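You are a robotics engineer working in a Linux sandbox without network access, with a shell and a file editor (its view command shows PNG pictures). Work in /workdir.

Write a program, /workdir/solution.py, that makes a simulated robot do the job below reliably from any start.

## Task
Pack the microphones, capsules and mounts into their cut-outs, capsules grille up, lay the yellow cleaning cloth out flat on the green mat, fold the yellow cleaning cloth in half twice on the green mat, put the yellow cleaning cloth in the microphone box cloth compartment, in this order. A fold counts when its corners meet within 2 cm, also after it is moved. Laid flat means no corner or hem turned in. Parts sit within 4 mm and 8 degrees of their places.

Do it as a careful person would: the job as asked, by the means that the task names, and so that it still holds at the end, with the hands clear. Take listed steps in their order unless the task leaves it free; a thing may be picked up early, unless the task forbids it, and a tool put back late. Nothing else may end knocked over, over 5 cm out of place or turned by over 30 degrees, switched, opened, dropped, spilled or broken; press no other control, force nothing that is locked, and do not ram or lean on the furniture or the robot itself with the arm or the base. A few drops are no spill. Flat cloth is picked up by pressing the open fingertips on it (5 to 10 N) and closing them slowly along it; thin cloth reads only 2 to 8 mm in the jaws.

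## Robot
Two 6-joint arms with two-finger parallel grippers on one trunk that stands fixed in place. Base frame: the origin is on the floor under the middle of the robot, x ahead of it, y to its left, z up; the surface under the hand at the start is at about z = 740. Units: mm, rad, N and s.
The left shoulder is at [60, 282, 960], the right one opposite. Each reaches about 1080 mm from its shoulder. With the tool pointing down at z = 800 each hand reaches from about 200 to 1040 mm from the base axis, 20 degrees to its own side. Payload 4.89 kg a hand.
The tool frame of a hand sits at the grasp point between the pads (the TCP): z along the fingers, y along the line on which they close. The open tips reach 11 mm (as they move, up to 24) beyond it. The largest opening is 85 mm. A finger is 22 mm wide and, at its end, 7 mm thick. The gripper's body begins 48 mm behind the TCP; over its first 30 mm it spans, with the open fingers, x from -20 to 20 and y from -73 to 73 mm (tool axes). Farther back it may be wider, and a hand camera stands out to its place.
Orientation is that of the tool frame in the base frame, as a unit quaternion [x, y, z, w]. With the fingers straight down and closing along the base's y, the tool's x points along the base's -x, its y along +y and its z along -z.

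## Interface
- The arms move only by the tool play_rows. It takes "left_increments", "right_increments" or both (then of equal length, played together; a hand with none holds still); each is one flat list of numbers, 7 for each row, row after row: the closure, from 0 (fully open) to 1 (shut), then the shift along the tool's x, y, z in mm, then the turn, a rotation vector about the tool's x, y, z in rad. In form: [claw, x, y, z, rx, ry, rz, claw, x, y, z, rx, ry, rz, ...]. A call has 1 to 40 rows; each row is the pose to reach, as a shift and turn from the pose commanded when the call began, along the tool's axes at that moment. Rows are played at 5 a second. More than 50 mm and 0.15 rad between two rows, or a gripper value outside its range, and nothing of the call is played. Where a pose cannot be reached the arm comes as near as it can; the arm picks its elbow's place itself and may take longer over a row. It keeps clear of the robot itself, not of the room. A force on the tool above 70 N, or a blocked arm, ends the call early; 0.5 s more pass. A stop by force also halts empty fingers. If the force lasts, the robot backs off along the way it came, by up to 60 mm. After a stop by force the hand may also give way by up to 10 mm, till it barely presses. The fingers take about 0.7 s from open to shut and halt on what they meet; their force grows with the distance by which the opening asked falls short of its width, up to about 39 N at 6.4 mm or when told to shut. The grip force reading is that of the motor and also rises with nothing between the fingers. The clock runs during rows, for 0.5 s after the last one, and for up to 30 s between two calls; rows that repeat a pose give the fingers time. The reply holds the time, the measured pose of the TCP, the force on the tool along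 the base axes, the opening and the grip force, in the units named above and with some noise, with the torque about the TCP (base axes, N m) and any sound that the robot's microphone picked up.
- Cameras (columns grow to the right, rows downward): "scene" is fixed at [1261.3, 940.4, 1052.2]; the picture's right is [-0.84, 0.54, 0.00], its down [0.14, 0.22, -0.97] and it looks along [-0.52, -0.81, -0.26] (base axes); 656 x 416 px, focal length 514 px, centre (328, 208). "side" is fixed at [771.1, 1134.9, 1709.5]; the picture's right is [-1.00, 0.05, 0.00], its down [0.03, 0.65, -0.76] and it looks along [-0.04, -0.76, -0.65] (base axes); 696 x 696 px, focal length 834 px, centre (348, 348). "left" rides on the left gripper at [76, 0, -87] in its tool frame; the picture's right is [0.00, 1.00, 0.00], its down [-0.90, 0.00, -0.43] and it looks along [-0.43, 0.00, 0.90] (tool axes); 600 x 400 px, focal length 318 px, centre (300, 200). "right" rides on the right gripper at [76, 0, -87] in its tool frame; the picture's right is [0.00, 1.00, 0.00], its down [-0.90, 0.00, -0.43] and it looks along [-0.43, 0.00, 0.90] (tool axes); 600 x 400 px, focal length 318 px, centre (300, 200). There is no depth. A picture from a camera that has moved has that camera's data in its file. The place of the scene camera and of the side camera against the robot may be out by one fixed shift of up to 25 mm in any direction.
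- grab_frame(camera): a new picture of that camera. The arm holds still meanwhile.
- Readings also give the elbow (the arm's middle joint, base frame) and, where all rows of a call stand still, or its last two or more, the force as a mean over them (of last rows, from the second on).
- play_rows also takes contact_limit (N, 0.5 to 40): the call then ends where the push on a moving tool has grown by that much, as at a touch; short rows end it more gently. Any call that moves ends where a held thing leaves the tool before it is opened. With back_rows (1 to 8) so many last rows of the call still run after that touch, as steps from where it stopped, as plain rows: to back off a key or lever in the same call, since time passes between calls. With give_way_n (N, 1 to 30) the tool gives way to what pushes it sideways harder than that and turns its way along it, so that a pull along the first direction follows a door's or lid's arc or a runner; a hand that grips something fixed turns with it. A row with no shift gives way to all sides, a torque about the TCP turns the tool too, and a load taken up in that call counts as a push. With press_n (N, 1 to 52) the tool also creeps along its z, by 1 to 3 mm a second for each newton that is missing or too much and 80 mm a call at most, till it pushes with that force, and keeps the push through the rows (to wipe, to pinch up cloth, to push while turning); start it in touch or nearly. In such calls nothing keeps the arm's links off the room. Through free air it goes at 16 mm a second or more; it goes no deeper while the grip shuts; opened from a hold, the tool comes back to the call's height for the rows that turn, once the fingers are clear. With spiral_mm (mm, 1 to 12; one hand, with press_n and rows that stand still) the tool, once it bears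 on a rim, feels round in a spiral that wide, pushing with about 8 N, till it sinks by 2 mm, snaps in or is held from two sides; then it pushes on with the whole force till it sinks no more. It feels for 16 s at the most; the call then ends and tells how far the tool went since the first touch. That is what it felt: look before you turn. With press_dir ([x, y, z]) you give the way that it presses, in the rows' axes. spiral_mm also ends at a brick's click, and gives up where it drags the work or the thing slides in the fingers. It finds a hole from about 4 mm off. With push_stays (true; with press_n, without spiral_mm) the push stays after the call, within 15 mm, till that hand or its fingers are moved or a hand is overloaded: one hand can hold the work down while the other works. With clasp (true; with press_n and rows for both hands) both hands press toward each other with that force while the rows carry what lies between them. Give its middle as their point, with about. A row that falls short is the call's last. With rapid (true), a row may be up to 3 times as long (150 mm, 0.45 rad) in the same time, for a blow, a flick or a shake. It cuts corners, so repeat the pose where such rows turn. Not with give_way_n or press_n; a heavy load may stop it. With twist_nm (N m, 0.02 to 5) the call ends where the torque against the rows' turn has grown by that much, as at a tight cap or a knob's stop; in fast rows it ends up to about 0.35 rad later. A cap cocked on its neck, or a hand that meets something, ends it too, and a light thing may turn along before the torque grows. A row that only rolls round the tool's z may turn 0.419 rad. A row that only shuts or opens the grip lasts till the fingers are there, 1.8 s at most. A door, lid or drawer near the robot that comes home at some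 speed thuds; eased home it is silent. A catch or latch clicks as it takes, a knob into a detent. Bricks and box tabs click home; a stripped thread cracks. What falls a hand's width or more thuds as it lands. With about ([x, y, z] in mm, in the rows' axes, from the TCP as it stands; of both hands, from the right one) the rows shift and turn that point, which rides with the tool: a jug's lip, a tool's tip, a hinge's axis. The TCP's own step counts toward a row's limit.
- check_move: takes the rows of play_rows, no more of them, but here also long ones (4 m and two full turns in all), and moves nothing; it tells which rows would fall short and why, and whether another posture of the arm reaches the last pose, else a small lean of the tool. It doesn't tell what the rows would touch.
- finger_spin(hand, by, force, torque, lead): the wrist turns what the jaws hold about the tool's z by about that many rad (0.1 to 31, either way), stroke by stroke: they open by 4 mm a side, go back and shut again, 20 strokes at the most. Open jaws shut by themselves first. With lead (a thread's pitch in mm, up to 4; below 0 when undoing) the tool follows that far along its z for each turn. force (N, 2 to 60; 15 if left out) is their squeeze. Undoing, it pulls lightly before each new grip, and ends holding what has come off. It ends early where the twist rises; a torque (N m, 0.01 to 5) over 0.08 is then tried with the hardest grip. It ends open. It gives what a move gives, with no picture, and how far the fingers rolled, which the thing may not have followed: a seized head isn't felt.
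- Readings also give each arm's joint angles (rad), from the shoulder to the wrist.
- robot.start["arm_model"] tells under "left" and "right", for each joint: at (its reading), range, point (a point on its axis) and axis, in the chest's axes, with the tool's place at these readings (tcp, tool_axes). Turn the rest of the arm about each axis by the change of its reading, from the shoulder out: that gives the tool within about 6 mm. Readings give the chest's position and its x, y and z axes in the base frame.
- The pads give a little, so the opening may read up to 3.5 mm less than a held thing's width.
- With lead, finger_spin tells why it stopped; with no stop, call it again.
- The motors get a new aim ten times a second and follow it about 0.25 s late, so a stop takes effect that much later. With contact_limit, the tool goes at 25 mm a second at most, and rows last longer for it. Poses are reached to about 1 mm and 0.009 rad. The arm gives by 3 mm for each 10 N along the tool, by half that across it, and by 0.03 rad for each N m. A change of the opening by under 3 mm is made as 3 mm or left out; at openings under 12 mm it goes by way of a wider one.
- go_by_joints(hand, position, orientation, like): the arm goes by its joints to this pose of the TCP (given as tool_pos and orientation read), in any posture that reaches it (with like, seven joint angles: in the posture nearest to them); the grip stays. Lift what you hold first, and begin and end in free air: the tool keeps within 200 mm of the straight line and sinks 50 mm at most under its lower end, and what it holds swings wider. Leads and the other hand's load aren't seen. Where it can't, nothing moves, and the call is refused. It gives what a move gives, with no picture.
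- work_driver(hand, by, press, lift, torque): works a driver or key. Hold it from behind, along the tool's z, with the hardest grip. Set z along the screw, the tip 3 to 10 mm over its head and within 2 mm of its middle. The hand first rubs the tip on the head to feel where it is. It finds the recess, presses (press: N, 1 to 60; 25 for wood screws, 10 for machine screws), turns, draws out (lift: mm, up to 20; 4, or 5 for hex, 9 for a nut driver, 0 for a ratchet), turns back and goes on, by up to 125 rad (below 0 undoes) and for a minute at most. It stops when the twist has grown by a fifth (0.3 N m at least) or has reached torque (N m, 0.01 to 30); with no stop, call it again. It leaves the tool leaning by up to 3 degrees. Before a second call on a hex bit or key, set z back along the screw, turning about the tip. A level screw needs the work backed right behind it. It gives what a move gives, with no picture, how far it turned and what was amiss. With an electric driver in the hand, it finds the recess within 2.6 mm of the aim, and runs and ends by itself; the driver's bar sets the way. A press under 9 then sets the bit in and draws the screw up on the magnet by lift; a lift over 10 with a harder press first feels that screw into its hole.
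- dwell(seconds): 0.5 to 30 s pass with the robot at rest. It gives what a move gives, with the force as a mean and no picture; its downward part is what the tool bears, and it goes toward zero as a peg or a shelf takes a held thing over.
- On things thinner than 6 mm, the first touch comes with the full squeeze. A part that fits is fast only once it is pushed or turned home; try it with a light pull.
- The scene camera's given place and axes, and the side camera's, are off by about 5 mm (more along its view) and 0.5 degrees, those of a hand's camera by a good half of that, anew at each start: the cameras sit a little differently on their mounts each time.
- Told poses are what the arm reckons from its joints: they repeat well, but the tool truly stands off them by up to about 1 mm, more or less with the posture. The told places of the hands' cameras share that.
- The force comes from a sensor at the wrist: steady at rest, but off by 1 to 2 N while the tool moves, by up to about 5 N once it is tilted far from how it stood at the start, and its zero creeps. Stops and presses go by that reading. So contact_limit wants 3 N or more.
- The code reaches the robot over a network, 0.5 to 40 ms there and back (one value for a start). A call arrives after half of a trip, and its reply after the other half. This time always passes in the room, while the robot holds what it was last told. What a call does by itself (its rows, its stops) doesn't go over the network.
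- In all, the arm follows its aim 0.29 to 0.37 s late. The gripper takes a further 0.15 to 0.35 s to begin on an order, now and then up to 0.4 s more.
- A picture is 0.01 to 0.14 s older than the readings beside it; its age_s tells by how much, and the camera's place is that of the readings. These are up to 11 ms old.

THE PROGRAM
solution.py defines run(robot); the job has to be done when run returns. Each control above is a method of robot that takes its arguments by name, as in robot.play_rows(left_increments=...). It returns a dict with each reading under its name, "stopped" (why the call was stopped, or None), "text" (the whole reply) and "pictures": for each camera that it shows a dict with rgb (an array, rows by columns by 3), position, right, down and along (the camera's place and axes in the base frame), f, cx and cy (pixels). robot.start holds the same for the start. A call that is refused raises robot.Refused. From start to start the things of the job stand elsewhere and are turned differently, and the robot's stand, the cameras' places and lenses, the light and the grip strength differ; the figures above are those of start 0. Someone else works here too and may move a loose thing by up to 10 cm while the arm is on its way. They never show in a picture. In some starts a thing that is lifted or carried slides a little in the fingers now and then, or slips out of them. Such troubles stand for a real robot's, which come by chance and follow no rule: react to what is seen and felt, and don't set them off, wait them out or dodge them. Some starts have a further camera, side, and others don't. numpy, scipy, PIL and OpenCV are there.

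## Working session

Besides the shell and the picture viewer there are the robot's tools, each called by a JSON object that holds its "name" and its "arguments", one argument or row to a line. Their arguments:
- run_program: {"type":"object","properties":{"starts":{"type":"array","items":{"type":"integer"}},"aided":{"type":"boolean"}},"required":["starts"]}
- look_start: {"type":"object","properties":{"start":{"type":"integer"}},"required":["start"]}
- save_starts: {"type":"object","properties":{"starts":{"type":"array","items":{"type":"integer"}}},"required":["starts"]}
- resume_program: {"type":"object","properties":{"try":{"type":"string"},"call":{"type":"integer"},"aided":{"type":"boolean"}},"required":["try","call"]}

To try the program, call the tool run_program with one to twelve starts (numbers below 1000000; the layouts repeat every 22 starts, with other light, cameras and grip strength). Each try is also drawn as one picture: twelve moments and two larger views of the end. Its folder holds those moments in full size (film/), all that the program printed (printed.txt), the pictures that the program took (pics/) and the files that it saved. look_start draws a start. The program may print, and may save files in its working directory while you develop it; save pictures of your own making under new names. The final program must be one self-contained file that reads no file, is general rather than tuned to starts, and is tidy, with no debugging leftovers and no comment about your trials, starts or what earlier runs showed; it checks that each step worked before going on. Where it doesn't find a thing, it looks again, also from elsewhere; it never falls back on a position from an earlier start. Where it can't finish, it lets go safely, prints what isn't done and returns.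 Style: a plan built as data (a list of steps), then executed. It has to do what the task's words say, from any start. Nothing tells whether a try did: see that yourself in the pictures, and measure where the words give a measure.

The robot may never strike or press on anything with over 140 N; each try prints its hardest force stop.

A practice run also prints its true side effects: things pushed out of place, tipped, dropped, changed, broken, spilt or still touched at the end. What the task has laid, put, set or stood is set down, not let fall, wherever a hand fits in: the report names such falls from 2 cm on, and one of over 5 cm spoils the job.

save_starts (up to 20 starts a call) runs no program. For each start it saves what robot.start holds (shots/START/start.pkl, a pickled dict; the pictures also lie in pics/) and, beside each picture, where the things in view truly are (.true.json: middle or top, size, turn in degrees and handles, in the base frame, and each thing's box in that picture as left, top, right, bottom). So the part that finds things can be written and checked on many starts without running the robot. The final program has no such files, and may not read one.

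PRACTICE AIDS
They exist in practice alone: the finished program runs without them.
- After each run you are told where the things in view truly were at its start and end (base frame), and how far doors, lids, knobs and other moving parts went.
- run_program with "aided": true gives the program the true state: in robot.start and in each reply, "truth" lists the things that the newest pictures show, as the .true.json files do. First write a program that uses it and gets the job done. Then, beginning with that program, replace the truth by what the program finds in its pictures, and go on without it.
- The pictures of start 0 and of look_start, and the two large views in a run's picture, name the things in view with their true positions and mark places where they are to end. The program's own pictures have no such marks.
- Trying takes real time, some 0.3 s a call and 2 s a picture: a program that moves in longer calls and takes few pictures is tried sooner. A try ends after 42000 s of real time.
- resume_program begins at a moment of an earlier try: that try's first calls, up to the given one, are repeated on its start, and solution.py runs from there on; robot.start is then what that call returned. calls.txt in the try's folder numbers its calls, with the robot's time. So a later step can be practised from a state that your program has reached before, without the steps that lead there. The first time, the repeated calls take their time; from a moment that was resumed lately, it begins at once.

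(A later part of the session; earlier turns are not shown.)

```bash
cd /workdir; cat fin/i_fold.py fin/j_plan.py fin/dev.py
```

```text
# ---------------------------------------------------------------- folding and stowing

RIDGE, TWO_LAYERS, FOUR_LAYERS = 1.2, 1.2, 2.15       # the least openings of fingers that hold these
HALF = 148.5                      # the width of the halved cloth, with its rounded crease
CREASE = -189.0                   # the mat's y at which the first crease is to lie
SCOOP = -0.85                     # the hands' tilt at the table's edge

# A point of the fingertips' course. The hand's body is tipped by `tilt` toward `line`, the direction of the closing line.
Station = namedtuple("Station", "point line tilt opening", defaults=[0.0])


def length_of(corners):
    near_right, far_right, far_left, near_left = corners
    return np.linalg.norm(far_right + far_left - near_right - near_left) / 2


def on_toe(toe, axes, opening):
    """The pose of a tilted hand in which the pad of its lower finger ends at this point."""
    return toe + axes[:, 1] * np.sign(axes[2, 1]) * opening / 2 + axes[:, 2] * shortening(opening), axes, opening


class Folder(ClothHands):
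    """Folds the cloth and stows it.

    A pinch from above takes the top layer alone. So it serves for the first fold only;
    after that the cloth is slid a little over the table's edge and taken there by its faces.
    """

    corners = None            # of the folded cloth as it was last seen, near right first

    def look(self, oblong):
        square = quadrangle(self.scene.see_cloth(*((360.0, 3.0, np.pi / 2) if oblong else (300.0, 5.0))), self.scene.mat)
        self.corners = np.array([corner.point for corner in square])
        return square

    def check_fold(self, length):
        """Looks whether the folded cloth has this length, and its width and full corners."""
        square = self.look(length > HALF)
        excess = np.array([corner.lengths[0] for corner in square]) - [length, HALF, length, HALF]
        log("MEASURED", excess, [round(corner.gap, 1) for corner in square])
        if excess.max() > 9 or excess.min() < -12 or max(corner.gap for corner in square) > 12:
            raise Halt("the cloth's sides and corners do not meet as they should")

    def fold_once(self):
        """Pinches up the middle line, so that both halves hang down together, and draws them down on their side."""
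        scene, way = self.scene, self.mat_axis(-1)
        corners = [corner.point for corner in quadrangle(scene.last_outline, scene.mat)]
        right, left = (corners[0] + corners[1]) / 2, (corners[2] + corners[3]) / 2
        middle = scene.on_mat(max(self.front() + 140, -20), CREASE + 15, 2 * LAYER + 0.7)
        along, length = unit(left - right), length_of(corners) / 2 - 20
        line = angle_of(along) + np.pi / 2
        twist, inward = wrap(angle_of(way) - line), {"left": -along, "right": along}
        spots = {"left": left - along * 17, "right": right + along * 17}

        def courses(tips):
            ends = {hand: middle + turn(UP * twist) @ at(tip - (left + right) / 2 - 1.5 * inward[hand], 0) for hand, tip in tips.items()}
            return {hand: descent(end, way, length, self.run_up(ends, way, length)) for hand, end in ends.items()}

        grips = self.plan({hand: [Hold(spot, line, 40.0)] for hand, spot in spots.items()}, twist, courses(spots))
        if grips is None:
            raise Halt("the hands can't reach the line of the fold")
        ways = courses({hand: grip.tip for hand, grip in grips.items()})
        tops = {hand: course[0] + UP * 15 for hand, course in ways.items()}
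        if not (self.pinch(grips, 1, 0.0, RIDGE) and self.hoist(grips, tops, tops["left"][2] - TABLE, 28.0) and self.carry(grips, ways, 25.0)):
            raise Halt("the hands lost the cloth")
        self.sweep(grips, {hand: course[-1] for hand, course in ways.items()}, 36.0)
        scene.cloth = middle - 60 * way
        self.check_fold(2 * HALF)

    def poses_along(self, courses):
        """For each hand the poses at its stations, all with one lean, which is as small as its reach allows; or None."""
        options = {hand: [] for hand in courses}
        for (hand, course), side, lean in itertools.product(courses.items(), (1, -1), np.arange(-0.6, 0.71, 0.05)):
            arm = self.arms[hand]
            poses = [(point, tilted(tool_down(line + side * np.pi / 2, side * lean), heading(line), tilt), opening)
                     for point, line, tilt, opening in course]
            rolls = np.array([arm.posture(*pose[:2])[1] for pose in poses])
            if all(arm.reaches(*pose[:2], 3.0) for pose in poses) and abs(np.diff(rolls)).max() < 2.0:
                if room_at_box(self.scene.box, np.concatenate([arm.body(*pose) for pose in poses])) > 0:
                    options[hand].append((lean ** 2 + 0.01 * abs(rolls).max(), poses))
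        for choice in sorted(itertools.product(*options.values()), key=lambda choice: sum(cost for cost, _ in choice)):
            poses = {hand: option[1] for hand, option in zip(options, choice)}
            if self.rig.gap(poses) > 4:
                log("POSES", [round(cost ** 0.5, 2) for cost, _ in choice])
                return poses
        return None

    def slide_to_edge(self, length, overhang):
        """Presses the open fingertips on the cloth of this length and slides it till it juts so far over the table's edge."""
        scene, rig = self.scene, self.rig
        goal = scene.on_mat(scene.edge - overhang + length, CREASE + HALF / 2)
        for attempt in range(5):
            near_right, far_right, far_left, near_left = self.corners
            if abs(np.linalg.norm(far_left - far_right) - HALF) > 14 or not -overhang < length_of(self.corners) - length < 10:
                break
            far, axis = (far_right + far_left) / 2, unit(far_right + far_left - near_right - near_left)
            twist = wrap(scene.mat[2] - angle_of(axis))
            log("SLIDE", (within(scene.mat, far) - within(scene.mat, goal))[:2], round(np.degrees(twist), 1))
            if (abs(within(scene.mat, far) - within(scene.mat, goal))[:2] < [4 + attempt, 6 + attempt]).all() and abs(twist) < 0.05:
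                return
            offsets = {hand: corner - far - axis * (length - overhang - 42) + np.cross(UP, axis) * inset
                       for hand, corner, inset in (("left", far_left, -20), ("right", far_right, 20))}
            shifts = {hand: goal + turn(UP * twist) @ offset - far - offset for hand, offset in offsets.items()}
            poses = self.poses_along({hand: [Station(far + offset + share * shifts[hand] + UP * rise, scene.mat[2], 0.0, 40.0)
                                             for share, rise in ((0, 80), (0, 12), (1, 12))] for hand, offset in offsets.items()})
            if poses is None:
                raise Halt("the hands can't reach the folded cloth")
            must(rig.move(**{hand: [self.raised(hand), over] + [self.low(hand, at(spot, TABLE + rise), axes, 40.0) for rise in (25, 12, 4, 4)]
                             for hand, (over, (spot, axes, _), _) in poses.items()}))
            shares = [0] * 7 + list(np.linspace(0, 1, 3 + int(max(map(np.linalg.norm, shifts.values())) / 14))) + [1, 1]
            rig.play({hand: [(arm.tip + share * shifts[hand], arm.axes, 40.0) for share in shares] for hand, arm in self.arms.items()}, press_n=6)
            rig.move(step=15, **{hand: [(arm.tip + UP * 10,), (arm.tip + UP * 70,)] for hand, arm in self.arms.items()})
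            scene.cloth = goal - self.mat_axis() * length / 2
            self.look(length > 1.5 * HALF)
        raise Halt("the cloth does not slide to the table's edge as it is")

    def scoop(self, y):
        """The stations at which a hand comes down before the table's edge, reaches under the jutting cloth and holds it."""
        scene = self.scene
        return [Station(scene.on_mat(scene.edge + x, y, z), scene.mat[2], SCOOP, opening)
                for x, z, opening in ((-20, 85, 70.0), (-20, -15, 70.0), (22, -15, 70.0), (-6, 4, 0.0))]

    def take_at_edge(self, poses, least):
        """Raises the jutting cloth on the lower fingers and shuts the upper ones on it; lets go again unless both hold all its layers."""
        rig, ahead = self.rig, self.mat_axis()

        def ways(*steps):
            return {hand: [on_toe(own[3][0] + ahead * (x - 11 * abs(own[3][1][:, 0] @ ahead)) + UP * z, own[3][1], opening)
                           for x, z, opening in steps] for hand, own in poses.items()}

        must(rig.move(**{hand: [self.raised(hand)] + way for hand, way in ways((-40, 60, 70.0), (-40, -40, 70.0)).items()}))
        rising = [(0, -34, 70.0), (-8, -22, 62.0), (-8, -8, 48.0)] + [(0, 0, opening) for opening in (36, 28, 20, 13, GATHERED)]
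        if not (rig.move(step=12, hold=1, **ways((0, -40, 70.0))) or rig.move(step=8, **ways(*rising))):
            self.shut(HANDS)
            log("EDGE", [(rig.read(hand, "opening"), rig.read(hand, "grip_force")) for hand in HANDS])
            if all(self.holds(hand, least) for hand in HANDS):
                return True
        rig.move(step=12, **ways((0, 0, 36.0), (-4, -30, 70.0), (-40, -40, 70.0), (-40, 60, 70.0)))
        return False

    def lay_down(self, poses, way, opening):
        """Brings the held end along the poses to where it is to lie, opens the upper fingers and draws the hands off it."""
        if not self.follow(poses, 23.0):
            raise Halt("the hands lost the cloth")
        ways = {}
        for hand, arm in self.arms.items():
            tip = on_toe(arm.tip + UP, arm.axes, opening)[0]
            ways[hand] = [(tip, None, opening)] + [(tip + way * out + UP * rise,) for out, rise in ((20, 4), (30, 22), (30, 60))]
        self.rig.move(step=10, **ways)

    def fold_again(self):
        """Takes the halved cloth by its near end and brings that over to its far end."""
        scene, corners = self.scene, self.corners
        lengths = {"left": np.linalg.norm(corners[2] - corners[3]), "right": np.linalg.norm(corners[1] - corners[0])}
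        for overhang in (25.0, 31.0, 28.0):
            self.slide_to_edge(length_of(corners), overhang)
            near_right, far_right, far_left, near_left = within(scene.mat, self.corners)
            sides = {"left": (near_left[1] - 12, far_left - [0, 12, 0]), "right": (near_right[1] + 12, far_right + [0, 12, 0])}
            poses = next(filter(None, (self.poses_along({hand: self.flip(*side, lengths[hand], tilt) for hand, side in sides.items()})
                                       for tilt in (0.5, 0.42, 0.35, 0.2))), None)
            if poses is None:
                raise Halt("the hands can't reach under the cloth")
            if self.take_at_edge(poses, TWO_LAYERS):
                self.lay_down({hand: own[4:-2] + [self.low(hand, at(own[-2][0], TABLE + 5.5), own[-2][1])] for hand, own in poses.items()},
                              self.mat_axis(), 16.0)
                scene.cloth = self.corners[1:3].mean(0) - self.mat_axis() * HALF / 2
                return self.check_fold(HALF)
            self.look(True)
        raise Halt("the hands do not get both layers")

    def flip(self, y, far, length, tilt):
        """The stations that bring the near end of a side of this length, taken at this y, to its far end; the last is for letting go."""
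        scene, start = self.scene, self.scene.edge - 5.5
        end = 2 * far[0] - length - start + 1
        hinge, radius = (start + end) / 2 + 6, (end - start) / 2 - 8
        arc = [(hinge - radius * np.cos(angle), radius * np.sin(angle), angle / np.pi, leaning)
               for angle, leaning in ((0.39, -0.6), (1.03, -0.3), (1.57, 0.0), (2.1, tilt / 2), (2.65, tilt))]
        return self.scoop(y) + [Station(scene.on_mat(x, y + share * (far[1] - y), z), scene.mat[2], leaning)
                                for x, z, share, leaning in arc + [(end, 14, 1.0, tilt), (end + 24, 36, 1.0, tilt)]]

    def stow(self):
        """Takes the folded cloth by its second crease, lets it hang and draws it into the compartment."""
        scene, length = self.scene, length_of(self.corners)
        for overhang in (28.0, 33.0, 25.0):
            self.slide_to_edge(length, overhang)
            scene.inspect()
            ways = [heading(scene.box[2] + quarter * np.pi / 2) for quarter in range(4)]
            costs = [abs(wrap(angle_of(way) - scene.mat[2] - np.pi - 0.7)) + more for way, more in zip(ways, (0.0, 0.9, 0.0, 0.6))]
            plans = ((ways[index], self.poses_along(self.into_box(ways[index], tilt)))
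                     for tilts in ((0.52, 0.42), (0.3, 0.62)) for index in np.argsort(costs) for tilt in tilts)
            way, poses = next((plan for plan in plans if plan[1]), (None, None))
            if poses is None:
                raise Halt("the hands can't bring the cloth to the box")
            log("STOW", round(np.degrees(wrap(angle_of(way) - scene.mat[2] - np.pi))), round(np.degrees(angle_of(way) - scene.box[2])) % 360, round(poses["left"][-1][1][2, 1], 2))
            if self.take_at_edge(poses, FOUR_LAYERS):
                scene.cloth = at(compartment_of(scene.box), TABLE)
                self.lay_down({hand: own[4:-1] for hand, own in poses.items()}, way, 36.0)
                return self.check_stowed()
            self.look(False)
        raise Halt("the hands do not get all layers")

    def into_box(self, way, tilt):
        """For each hand the stations from the table's edge into the compartment, leading this way; the last is for letting go."""
        scene, ahead, corners = self.scene, self.scene.mat[2], within(self.scene.mat, self.corners)
        length, twist = corners[1:3, 0].mean() - scene.edge + 3, wrap(angle_of(way) - ahead - np.pi)
        y, half = (corners[3, 1] + corners[0, 1]) / 2, (corners[3, 1] - corners[0, 1]) / 2 - 12
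        end = placed(scene.box, [0, COMPARTMENT + 6, FLOOR + 14]) + way * (length - HALF / 2 - 4)
        above, *down = descent(end, way, length, 85)
        swing = np.linspace(scene.on_mat(scene.edge + 100, y, length + 25), above + UP * 25, 5)
        middle = [Station(scene.on_mat(scene.edge + 20, y, 50), ahead, -0.6)]
        middle += [Station(point, ahead + share * twist, -tilt) for point, share in zip(swing, np.linspace(0, 1, 5))]
        middle += [Station(point, ahead + twist, -tilt) for point in down]
        middle += [Station(end + way * 14 + UP * 14, ahead + twist, -tilt, 36.0)]
        return {hand: self.scoop(y + side * half) + [station._replace(point=station.point + side * half * heading(station.line + np.pi / 2))
                                                     for station in middle] for hand, side in zip(HANDS, (1, -1))}

    def check_stowed(self):
        """Looks whether the cloth lies within the compartment and is still as small as it was folded."""
        for attempt in range(3):
            picture = self.scene.inspect(attempt)
            compartment = compartment_of(self.scene.box)
            outline, whole = yellow_area(picture, compartment, height=FLOOR + 6)
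            if outline is not None and whole:
                size = cv2.minAreaRect(np.float32(outline[:, :2]))[1]
                log("STOWED", np.array(size), round(clearance(outline, compartment, COMPARTMENT_HALF).max(), 1), round(area_of(outline) / HALF ** 2, 2))
                if clearance(outline, compartment, COMPARTMENT_HALF).max() < 4 and HALF - 25 < min(size) and max(size) < HALF + 13:
                    return
        raise Halt("the cloth does not lie folded in its compartment")


# ---------------------------------------------------------------- the plan

Step = namedtuple("Step", "name action tries back_to", defaults=[3, None])       # after a failure, work goes on at `back_to` or here


def make_plan(scene, packer, flattener, folder):
    packing = [Step(f"pack {kind} {number}", partial(packer.pack, kind, index))
               for kind in ("microphone", "capsule", "mount") for number, index in ((1, 1), (2, 0))]
    flatten = "lay the cloth out flat"
    return [
        Step("find the box", scene.locate_box),
        *packing,
        Step("check the packed parts", packer.check, 3, packing[0].name),
        Step("find the mat", scene.locate_mat),
        Step("slide the box off the mat", packer.park_box),
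        Step("find the table's edge", scene.locate_edge),
        Step(flatten, flattener.flatten, 6),
        Step("fold the cloth in half", folder.fold_once, 8, flatten),
        Step("fold it in half again", folder.fold_again, 6, flatten),
        Step("put it in its compartment", folder.stow, 6, flatten),
    ]


def execute(plan, failures, recover):
    """Does the steps in their order, going back where one fails; returns those that are left undone."""
    names, tries, index = [step.name for step in plan], [step.tries for step in plan], 0
    while index < len(plan) and all(tries):
        step = plan[index]
        try:
            log("STEP", step.name)
            step.action()
            index += 1
        except failures as reason:
            print(f"{step.name}: {reason}")
            log("FAILED", step.name, reason)
            tries[index] -= 1
            index = names.index(step.back_to or step.name)
            recover()
    return names[index:]


def run(robot):
    scene = Scene(robot)
    packer, flattener, folder = Packer(scene), Flattener(scene), Folder(scene)

    def let_go():
        if scene.edge is None:
            for hand in HANDS:
                packer.let_go(hand, max(scene.arms[hand].opening, 36.0))
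        else:
            folder.set_down()

    tidying = [Step("slide the box back", packer.return_box),
               Step("clear the hands", lambda: scene.go("left", *scene.rest_pose("left")))]
    undone = [name for plan in (make_plan(scene, packer, flattener, folder), tidying)
              for name in execute(plan, (Halt, robot.Refused), let_go)]
    print("Not done: " + "; ".join(undone) if undone else "All steps are done.")


import pickle, time, traceback
np.set_printoptions(precision=1, suppress=True, linewidth=200, legacy='1.25')
_LOG = open("log.txt", "w")
def log(*a):
    print(*a, file=_LOG, flush=True)
class DevRobot:
    def __init__(s, robot):
        s.r = robot; s.start = dict(robot.start); s.start.setdefault('arm_model', {'left': {'point': [[60, 420, 0]]}, 'right': {'point': [[60, -420, 0]]}}); s.Refused = robot.Refused; s.n = 0; s.truth = robot.start.get("truth"); s.t = 0; s.last = robot.start; s.calls = 0
    def __getattr__(s, name):
        f = getattr(s.r, name)
        def g(**kw):
            r = f(**kw); s.calls += 1
            if r.get("truth"): s.truth = r["truth"]
            if "time" in r:
                rows = max([len(v) // 7 for k, v in kw.items() if k.endswith("_increments")] or [0])
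                if r["time"] - s.t < rows / 5 and not r["stopped"]: log("EARLY", r["text"].replace("\n", " | ")[:1500])
                s.t = r["time"]; s.last = r
                hs = [h for h in HANDS if h + "_increments" in kw]
                log(f"  #{s.calls} t={s.t} n={max([len(kw[h+'_increments'])//7 for h in hs] or [0])}", *[f"{h[0]} {r[h+'_tool_pos']} F{r[h+'_force']} o{r[h+'_opening']} g{r[h+'_grip_force']}" for h in hs], *([r["stopped"][:150]] if r["stopped"] else []), *[f"{k}: {v}" for k, v in r.items() if "sound" in k or "short" in k or "heard" in k])
            if name == "grab_frame":
                s.n += 1
                p = r["pictures"][kw["camera"]]
                d = {k: v for k, v in p.items() if k != "rgb"}
                d.update(png=cv2.imencode(".png", p["rgb"])[1], truth=r.get("truth"), reading={k: v for k, v in s.last.items() if k not in ("pictures", "text", "truth")}, call=s.calls)
                pickle.dump(d, open(f"p{s.n:03d}_{kw['camera']}.pkl", "wb"))
                c = s.thing("yellow cleaning cloth")
                log(f"  #{s.calls} pic p{s.n:03d} {kw['camera']}", *([np.array(c[0]["own_corners"]).astype(int).tolist(), c[0]["lies_open"], c[0]["top_z"]] if c and r.get("truth") else []))
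            return r
        return g
    def thing(s, name):
        return [x for x in (s.truth or []) if x["name"] == name]
WALL = [1e9]
def truth(scene):
    T=scene.rig.robot.thing('yellow cleaning cloth')
    return (within(scene.mat,np.array(T[0]['own_corners'],float)),T[0]['lies_open'],T[0]['top_z']-740) if T else (np.zeros((4,3)),0,0)
def stage(scene,name,outline=None):
    c,o,z=truth(scene)
    d=dict(name=name,pic=scene.rig.robot.n,t=scene.rig.robot.t,true=c.round().tolist(),open=o,top=z,spread=float(np.linalg.norm(c[:,None,:2]-c[:,:2],axis=2).max().round()),spread3=float(np.linalg.norm(c[:,None]-c,axis=2).max().round()))
    if outline is not None:
        q=quadrangle(outline,scene.mat); d.update(area=round(area_of(outline)/292**2,3),quad=[within(scene.mat,k.point)[:2].round().tolist() for k in q],gaps=[round(k.gap,1) for k in q])
    log('STAGE',d)
_see=Scene.see_cloth
def see(scene,height=540.,*a):
    if height>500 and scene.rig.robot.t>WALL[0]: raise KeyboardInterrupt
    o=_see(scene,height,*a); stage(scene,{540:'look',360:'fold1',300:'fold2'}[int(height)],o); return o
Scene.see_cloth=see
_cs=Folder.check_stowed
def cs(f):
    try: _cs(f)
    finally: stage(f.scene,'stowed')
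Folder.check_stowed=cs
def peek(f,name,cam='scene'):
    f.rig.picture(cam); c,o,z=truth(f.scene); log('PEEK',name,f.rig.robot.n,c.round().tolist(),'sp',np.linalg.norm(c[:,None]-c,axis=2).max().round(),[within(f.scene.mat,a.tip).round().tolist() for a in f.arms.values()],[f.rig.read(h,'opening') for h in HANDS])
_fo=Folder.follow
def fo(f,ways,step):
    if step==23.: peek(f,'gripped','left')
    r=_fo(f,ways,step)
    if step==23.: peek(f,'laid','left')
    return r
Folder.follow=fo
_run=run
def main(robot): _run(robot)
def run(robot):
    try: main(DevRobot(robot))
    except KeyboardInterrupt: print('out of time')
    except Exception as e: log(traceback.format_exc()); print('EXC',repr(e)[:100])
```

```bash
cd /workdir; cat fin/e_scene.py fin/d_cloth.py
```

```text
# ---------------------------------------------------------------- looking

HOVER = 78.0                      # the open fingertips over the table, for a close look into the box


def must(stopped):
    if stopped:
        raise Halt(stopped)


class Scene:
    """Takes the hands' cameras round, and keeps where the box, the mat and the cloth were last seen."""

    def __init__(self, robot):
        self.rig = Rig(robot)
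        self.arms = self.rig.arms
        self.errors = {}
        self.packed = set()
        self.box = self.mat = self.edge = self.cloth = self.last_outline = None

    def on_mat(self, x, y, z=0.0):
        return placed(self.mat, [x, y, z])

    def rest_pose(self, hand):
        base = self.arms[hand].base
        return at(base + [340.0, -0.1 * base[1], 0.0], TABLE + 300), tool_down(0.0), FULL_OPEN

    def make_room(self):
        """Moves the hands apart, the way that leaves the most room between the arms."""
        shifts = [{hand: [(arm.tip + sign * 70 * heading(angle) + 30 * UP, arm.axes, arm.opening)]
                   for sign, (hand, arm) in zip((1, -1), self.arms.items())} for angle in np.arange(12) * np.pi / 6]
        for shift in sorted(shifts, key=self.rig.gap, reverse=True)[:3]:
            if not self.rig.move(**shift):
                return

    def travel(self, hand, tip, axes, opening):
        """Through free air to this pose, while the other hand goes to rest; tells whether it got there."""
        def move(names):
            ways = {}
            for name in names:
                arm, goal = self.arms[name], (tip, axes, opening) if name == hand else self.rest_pose(name)
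                if name == hand or np.linalg.norm(goal[0] - arm.tip) > 10:
                    ways[name] = [(at(arm.tip, max(min(goal[0][2], TABLE + 110), arm.tip[2])),), goal]
            return ways and self.rig.move(hold=2, **ways)

        for least in (50, 150):
            if self.rig.gap({}) < least:
                self.make_room()
            for order in ([HANDS], [[other_than(hand)], [hand]], [[hand], [other_than(hand)]]):
                if not any(map(move, order)):
                    self.arms[hand].sync(self.rig.reply)
                    return True
        return False

    def go(self, hand, tip, axes, opening=FULL_OPEN):
        if not self.travel(hand, tip, axes, opening):
            raise Halt(f"the {hand} hand is held up on its way")

    def picture(self, hand):
        picture = dict(self.rig.picture(hand), opening=self.arms[hand].opening)
        return remounted(picture, self.errors.get(hand, np.zeros(6)))

    def look(self, hand, target, height, yaw=None):
        """A picture from so high over the table, with the target in the middle of the free view."""
        arm = self.arms[hand]
        bearing = arm.bearing(at(target, 0))
        views = []
        for lean, lower in itertools.product(np.arange(-0.3, 0.61, 0.03), (0, 40, 80, 120, 200)):
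            axes = turn(np.cross(heading(bearing), UP) * lean) @ tool_down(bearing if yaw is None else yaw, -0.1)
            ray = axes @ unit([-0.215, 0.0, 1.0])
            tip = at(target, TABLE) + ray * max(height - lower, 200) / ray[2] - axes @ CAMERA
            views.append((abs(lean) + lower / 250 + 9 * (not arm.reaches(tip, axes, 8.0)), tip, axes))
        _, tip, axes = min(views, key=lambda view: view[0])
        self.go(hand, tip, axes)
        return self.picture(hand)

    def scan(self):
        """Pictures of the table from high up near the robot, one after the other."""
        for hand, yaw, lean in [("left", -0.4, 0.15), ("right", 0.3, 0.15), ("left", 0.4, 0.15),
                                ("right", -0.4, 0.15), ("left", -1.2, -0.2), ("left", 1.2, -0.2)]:
            self.go(hand, at(self.arms[hand].base * [1, 0.55, 1] + [440.0, 0, 0], TABLE + 430), tool_down(yaw, lean))
            yield self.picture(hand)

    def nearer_hand(self, point):
        return min(HANDS, key=lambda hand: np.linalg.norm(point[:2] - self.arms[hand].base[:2]) - 120 * (hand == "left"))

    def locate_box(self):
        for picture in self.scan():
            rough = find_box(picture, [650, 0], 600)
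            if rough is None:
                continue
            near = self.look(self.nearer_hand(rough), rough, 400)
            rough = find_box(near, rough, 150)
            if rough is not None:
                box, share, _ = fit_outline([near], box_outline(self.packed), rough, (8, 4, 2))
                log("box", box, share)
                if share > 0.5:
                    self.box = box
                    return self.calibrate(self.nearer_hand(box))
        raise Halt("the box is not to be seen")

    def calibrate(self, hand):
        """Finds, once, how the hand's camera truly sits, from views of the box with the hand turned and shifted."""
        if hand in self.errors:
            return
        arm, spot = self.arms[hand], placed(self.box, [0, -70, HOVER])
        ahead = heading(arm.bearing(spot))
        while arm.posture(spot, tool_down(0.0))[0] > arm.LONGEST - 25:
            spot = spot - 10 * ahead
        aside, pictures = 80 * np.cross(UP, ahead), []
        for shift, yaw in [(0, -1.7), (aside + 60 * UP, 0), (0, 0), (60 * UP - aside, 0), (0, 1.7)]:
            self.go(hand, spot + shift, tool_down(angle_of(ahead) + yaw))
            pictures.append(self.picture(hand))
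        box, share, error = fit_outline(pictures, box_outline(self.packed), self.box, (14, 7, 3, 2), True)
        log("calib", hand, box[:2], np.degrees(box[2]).round(2), round(share, 2), error[:3], np.degrees(error[3:]).round(2).tolist())
        if share < 0.62:
            raise Halt("the views of the box do not agree")
        self.box, self.errors[hand] = box, error

    def track_box(self, picture):
        """Updates the box's pose; False if the picture does not show it where it was."""
        box, share, _ = fit_outline([picture], box_outline(self.packed), self.box, (5, 3, 2))
        log("track", (box - self.box)[:2], np.degrees(box[2] - self.box[2]).round(2), round(share, 2))
        if share > 0.4:
            self.box = box
        return share > 0.4

    def inspect(self, attempt=0):
        """A picture of the whole box; each further attempt looks from elsewhere."""
        for _ in range(3):
            hand = min(self.errors, key=lambda name: np.linalg.norm(self.arms[name].base[:2] - self.box[:2]))
            bearing = self.arms[hand].bearing(at(self.box, 0))
            spot = placed(self.box, [0, (0, -70, 70)[attempt % 3], 0])
            picture = self.look(hand, spot, 375 + 40 * (attempt % 2), bearing + wrap(self.box[2] - bearing, np.pi))
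            if self.track_box(picture):
                return picture
            self.locate_box()
        raise Halt("the box is not where it seemed to be")

    def locate_mat(self):
        if "left" not in self.errors:
            self.inspect()
            self.calibrate("left")
        for picture in self.scan():
            chart = Chart(picture, np.array([650.0, 0, 0]), 700.0, 0.0, 5.0)
            for green in blobs(chart.shows("green"), 400)[:1]:
                around = chart.points[green].mean(0)
                mat, share = find_mat(self.look("left", around, 560), around)
                log("mat", mat, share)
                if share > 0.45:
                    self.mat = mat
                    return
        raise Halt("the mat is not to be seen")

    def locate_edge(self):
        for y, quarter in ((-50, 1), (60, 1), (-100, -1), (0, 2)):
            self.edge = find_front_edge(self.look("left", self.on_mat(-60, y), 360, self.mat[2] + quarter * np.pi / 2), self.mat)
            log("edge", self.edge)
            if self.edge is not None:
                return
        raise Halt("the table's edge is not to be seen")

    def see_cloth(self, height=540.0, level=1.0, swing=0.0):
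        """The outline of the whole cloth, whose edge lies at this level, seen from so high above."""
        around = self.on_mat(0, 100) if self.cloth is None else self.cloth
        elsewhere = itertools.cycle([self.on_mat(0, 300), self.on_mat(200, 0), self.on_mat(-100, -200), at(self.box, TABLE)])
        for attempt in range(9):
            yaw = self.mat[2] + swing + (0.0, 0.7, -0.5)[attempt % 3]
            picture = self.look("left", around - height / 22 * heading(yaw), min(height + 35 * attempt, 680), yaw)
            outline, whole = yellow_area(picture, around, height=level)
            if outline is None:
                around, height = next(elsewhere), max(height, 540.0)
                continue
            self.cloth = (outline.min(0) + outline.max(0)) / 2
            if whole and np.linalg.norm(self.cloth - around) < 120:
                self.last_outline = outline
                return outline
            around = self.cloth
        raise Halt("the cloth is not to be seen")


# ---------------------------------------------------------------- the mat and the cloth

MAT_HALF = (185.0, 200.0)         # the mat's x points away from the robot, its y to the left
SIDE = 292.0                      # of the square cloth


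def find_mat(picture, around):
    """Pose of the mat and the share of its edge that the picture confirms."""
    def pattern(x, y):
        beyond = np.maximum(abs(x) - MAT_HALF[0], abs(y) - MAT_HALF[1])
        return [(beyond < 0) - 3.0 * ((beyond > 0) & (beyond < 30)), -3.0 * (beyond < 0)]

    pose = match(picture, around, 250, 0.0, ("green", "wood"), pattern, 0.2)
    if pose is None:
        return None, 0.0
    outline = np.array(rectangle((0, 0), MAT_HALF, 10, 20, (0, 0), "red"))
    fits = [fit_outline([picture], outline, pose + [0, 0, yaw], (12, 6, 3))[:2] for yaw in (0, np.pi / 2)]
    pose, share = max(fits, key=lambda fit: fit[1])
    return pose + [0, 0, np.pi * (heading(pose[2]) @ at(pose, 0) < 0)], share


def find_front_edge(picture, mat):
    """The mat's x at which the table ends before it, or None."""
    x, y = np.meshgrid(-MAT_HALF[0] - 5 - np.arange(150.0), np.arange(-MAT_HALF[1], MAT_HALF[1], 3.0))
    pixels = project(picture, placed(mat, np.dstack([x, y, 0 * x])))
    rgb = sample(picture["rgb"].astype(np.float32), pixels)
    rows = (in_sight(picture, pixels) & (rgb[..., 1] - rgb[..., 2] < 0.19 * rgb.sum(2)))[:, :60].all(1)
    if rows.sum() < 15:
        return None
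    profile = np.median(rgb[rows], axis=0)
    change = np.linalg.norm(profile[4:] - profile[:-4], axis=1)
    first = np.argmax(change > 0.5 * change.max())
    return x[0, 2 + first + change[first:first + 6].argmax()] if change.max() > 30 else None


def yellow_area(picture, around, half=450.0, height=1.0):
    """The outline of the largest yellow area as points 1 mm apart, and whether all of it is in sight."""
    chart = Chart(picture, np.r_[around[:2], 0.0], half, height, half / 450.0)
    found = blobs(ndimage.binary_opening(chart.shows("yellow"), iterations=2), 1500)
    ground = chart.shows("green", "wood")
    if not found or not ground.any():
        return None, False
    red, green, blue = np.moveaxis(chart.hue, 2, 0)
    pale = chart.seen & (green - blue > np.median((green - blue)[ground]) + 0.05) & (red - green < 0.8 * (green - blue))
    yellow = np.any(found, axis=0)
    mask = blobs(ndimage.binary_closing(pale & ndimage.binary_dilation(yellow, iterations=40), iterations=2) | yellow, 1)[0]
    contour = max(cv2.findContours(mask.astype(np.uint8), cv2.RETR_EXTERNAL, cv2.CHAIN_APPROX_NONE)[0], key=len)
    points = chart.point(ndimage.gaussian_filter1d(contour[::-1, 0].astype(float), 1.0, axis=0, mode="wrap"))
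    way = np.r_[0, np.cumsum(np.linalg.norm(np.diff(points, axis=0), axis=1))]
    points = np.stack([np.interp(np.arange(way[-1]), way, axis) for axis in points.T], 1)
    return points, not (mask & ~ndimage.binary_erosion(chart.seen, iterations=3)).any()


def bare_table(picture, mat, box):
    """A chart round the mat, and its cells on which nothing but the box stands."""
    chart = Chart(picture, mat, 760.0, 0.0, 2.0)
    wood, light, warmth = chart.shows("wood"), chart.rgb.sum(2), cv2.blur(chart.hue[..., 0] - chart.hue[..., 2], (3, 3))
    beside = wood & (clearance(chart.points, box, BOX_HALF) < 100)
    bare = wood & (light > 0.5 * np.median(light[beside])) & (warmth > 0.7 * np.median(warmth[beside]))
    bare |= clearance(chart.points, mat, MAT_HALF) < 8
    solid = placed(box, [(x * BOX_HALF[0], y * BOX_HALF[1], z) for x in (-1, 1) for y in (-1, 1) for z in (0, RIM + 8)])
    hull = cv2.convexHull(chart.cell(on_level(picture, project(picture, solid), TABLE)).round().astype(np.int32))
    hidden = cv2.fillConvexPoly(np.zeros(bare.shape, np.uint8), hull, 1)
    return chart, bare & ~chart.shows("yellow") | ndimage.binary_dilation(hidden, iterations=4)


Corner = namedtuple("Corner", "point out angle gap hems lengths")


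def straight_run(points):
    """A point on, the direction of and the length of the straight line with which these points begin."""
    best = None
    for count in range(20, len(points), 4):
        part = points[5:count]
        middle = part.mean(0)
        along = np.linalg.svd(part - middle, full_matrices=False)[2][0]
        if best and abs((part - middle) @ np.cross(UP, along)).max() > 1.5 + 0.012 * count:
            break
        if count <= 40:
            line = middle, along * np.sign(along @ (part[-1] - part[0]))
        best = (*line, float(count))
    return best


def corners_of(outline):
    """The outline's tips; `gap` tells by how much a tip falls short of the point where its two sides meet."""
    before, after = np.roll(outline, 16, 0) - outline, np.roll(outline, -16, 0) - outline
    bend = np.pi - np.arctan2(np.cross(after, before)[:, 2], (after * before).sum(1)) % (2 * np.pi)
    corners = []
    for index in np.flatnonzero((bend > 0.6) & (bend == ndimage.maximum_filter1d(bend, 25, mode="wrap"))):
        ahead = np.roll(outline, -index, 0)
        (first, one, long_one), (second, other, long_other) = (straight_run(way[:330]) for way in (ahead, ahead[::-1]))
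        meet = first + one * np.cross(second - first, other)[2] / max(np.cross(one, other)[2], 0.2)
        out = unit(np.cross(other - one, UP)) * -1.0
        gap = (meet - ahead[0]) @ out
        point = meet if np.linalg.norm(meet - ahead[0]) < 5 else ahead[0]
        corners.append(Corner(point, out, np.arccos(np.clip(one @ other, -1, 1)), gap, (one, other), (long_one, long_other)))
    return corners


def edge_point(path, distance, sense):
    """The first point of the outline, walked in this sense, that lies so far from its beginning, as a tip that is no corner."""
    index = int(np.argmax(np.linalg.norm(path - path[0], axis=1) > distance))
    along = sense * unit(path[(index + 15) % len(path)] - path[index - 15])
    return Corner(path[index], np.cross(along, UP), np.pi, 0.0, (along, -along), (0.0, 0.0))


def trueness(corner):
    """From 0 to 1: how much the tip looks like a corner of the cloth itself."""
    square = np.exp(-((corner.angle - np.pi / 2) / 0.3) ** 2)
    sharp = np.exp(-(max(corner.gap - 2.0, 0.0) / 3.0) ** 2)
    return square * sharp * np.sqrt(np.minimum(corner.lengths, 80).sum() / 160)


def area_of(outline):
    return abs(np.cross(outline - outline[0], np.roll(outline, 1, 0) - outline[0])[:, 2].sum()) / 2


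def quadrangle(outline, mat):
    """Corners where the sides of an open or folded cloth meet: near right, far right, far left and near left."""
    flat = within(mat, outline)[:, :2]
    rough = cv2.boxPoints(cv2.minAreaRect(np.float32(flat)))
    rough = rough[np.argsort([angle_of(point - rough.mean(0)) for point in rough])]
    lines = []
    for start, end in zip(np.roll(rough, 1, 0), rough):
        length = np.linalg.norm(end - start)
        along, off = ((flat - start) @ axis for axis in (unit(end - start), unit(end - start)[::-1] * [-1, 1]))
        near = flat[(abs(along - length / 2) < length / 2 - 15) & (abs(off) < 45)]
        dx, dy, x, y = cv2.fitLine(np.float32(near if len(near) > 10 else [start, end]), cv2.DIST_HUBER, 1.5, 0.01, 0.01).ravel()
        lines.append(np.cross([x, y, 1.0], [x + dx, y + dy, 1.0]))
    meets = np.cross(lines, np.roll(lines, -1, 0))
    points = placed(mat, np.c_[meets[:, :2] / meets[:, 2:], np.zeros(4)])
    corners = []
    for point, *others in zip(points, np.roll(points, -1, 0), np.roll(points, 1, 0)):
        hems = [unit(other - point) for other in others]
        out = -unit(hems[0] + hems[1])
        corners.append(Corner(point, out, np.arccos(hems[0] @ hems[1]), -((outline - point) @ out).max(),
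                              hems, [np.linalg.norm(other - point) for other in others]))
    return corners
```

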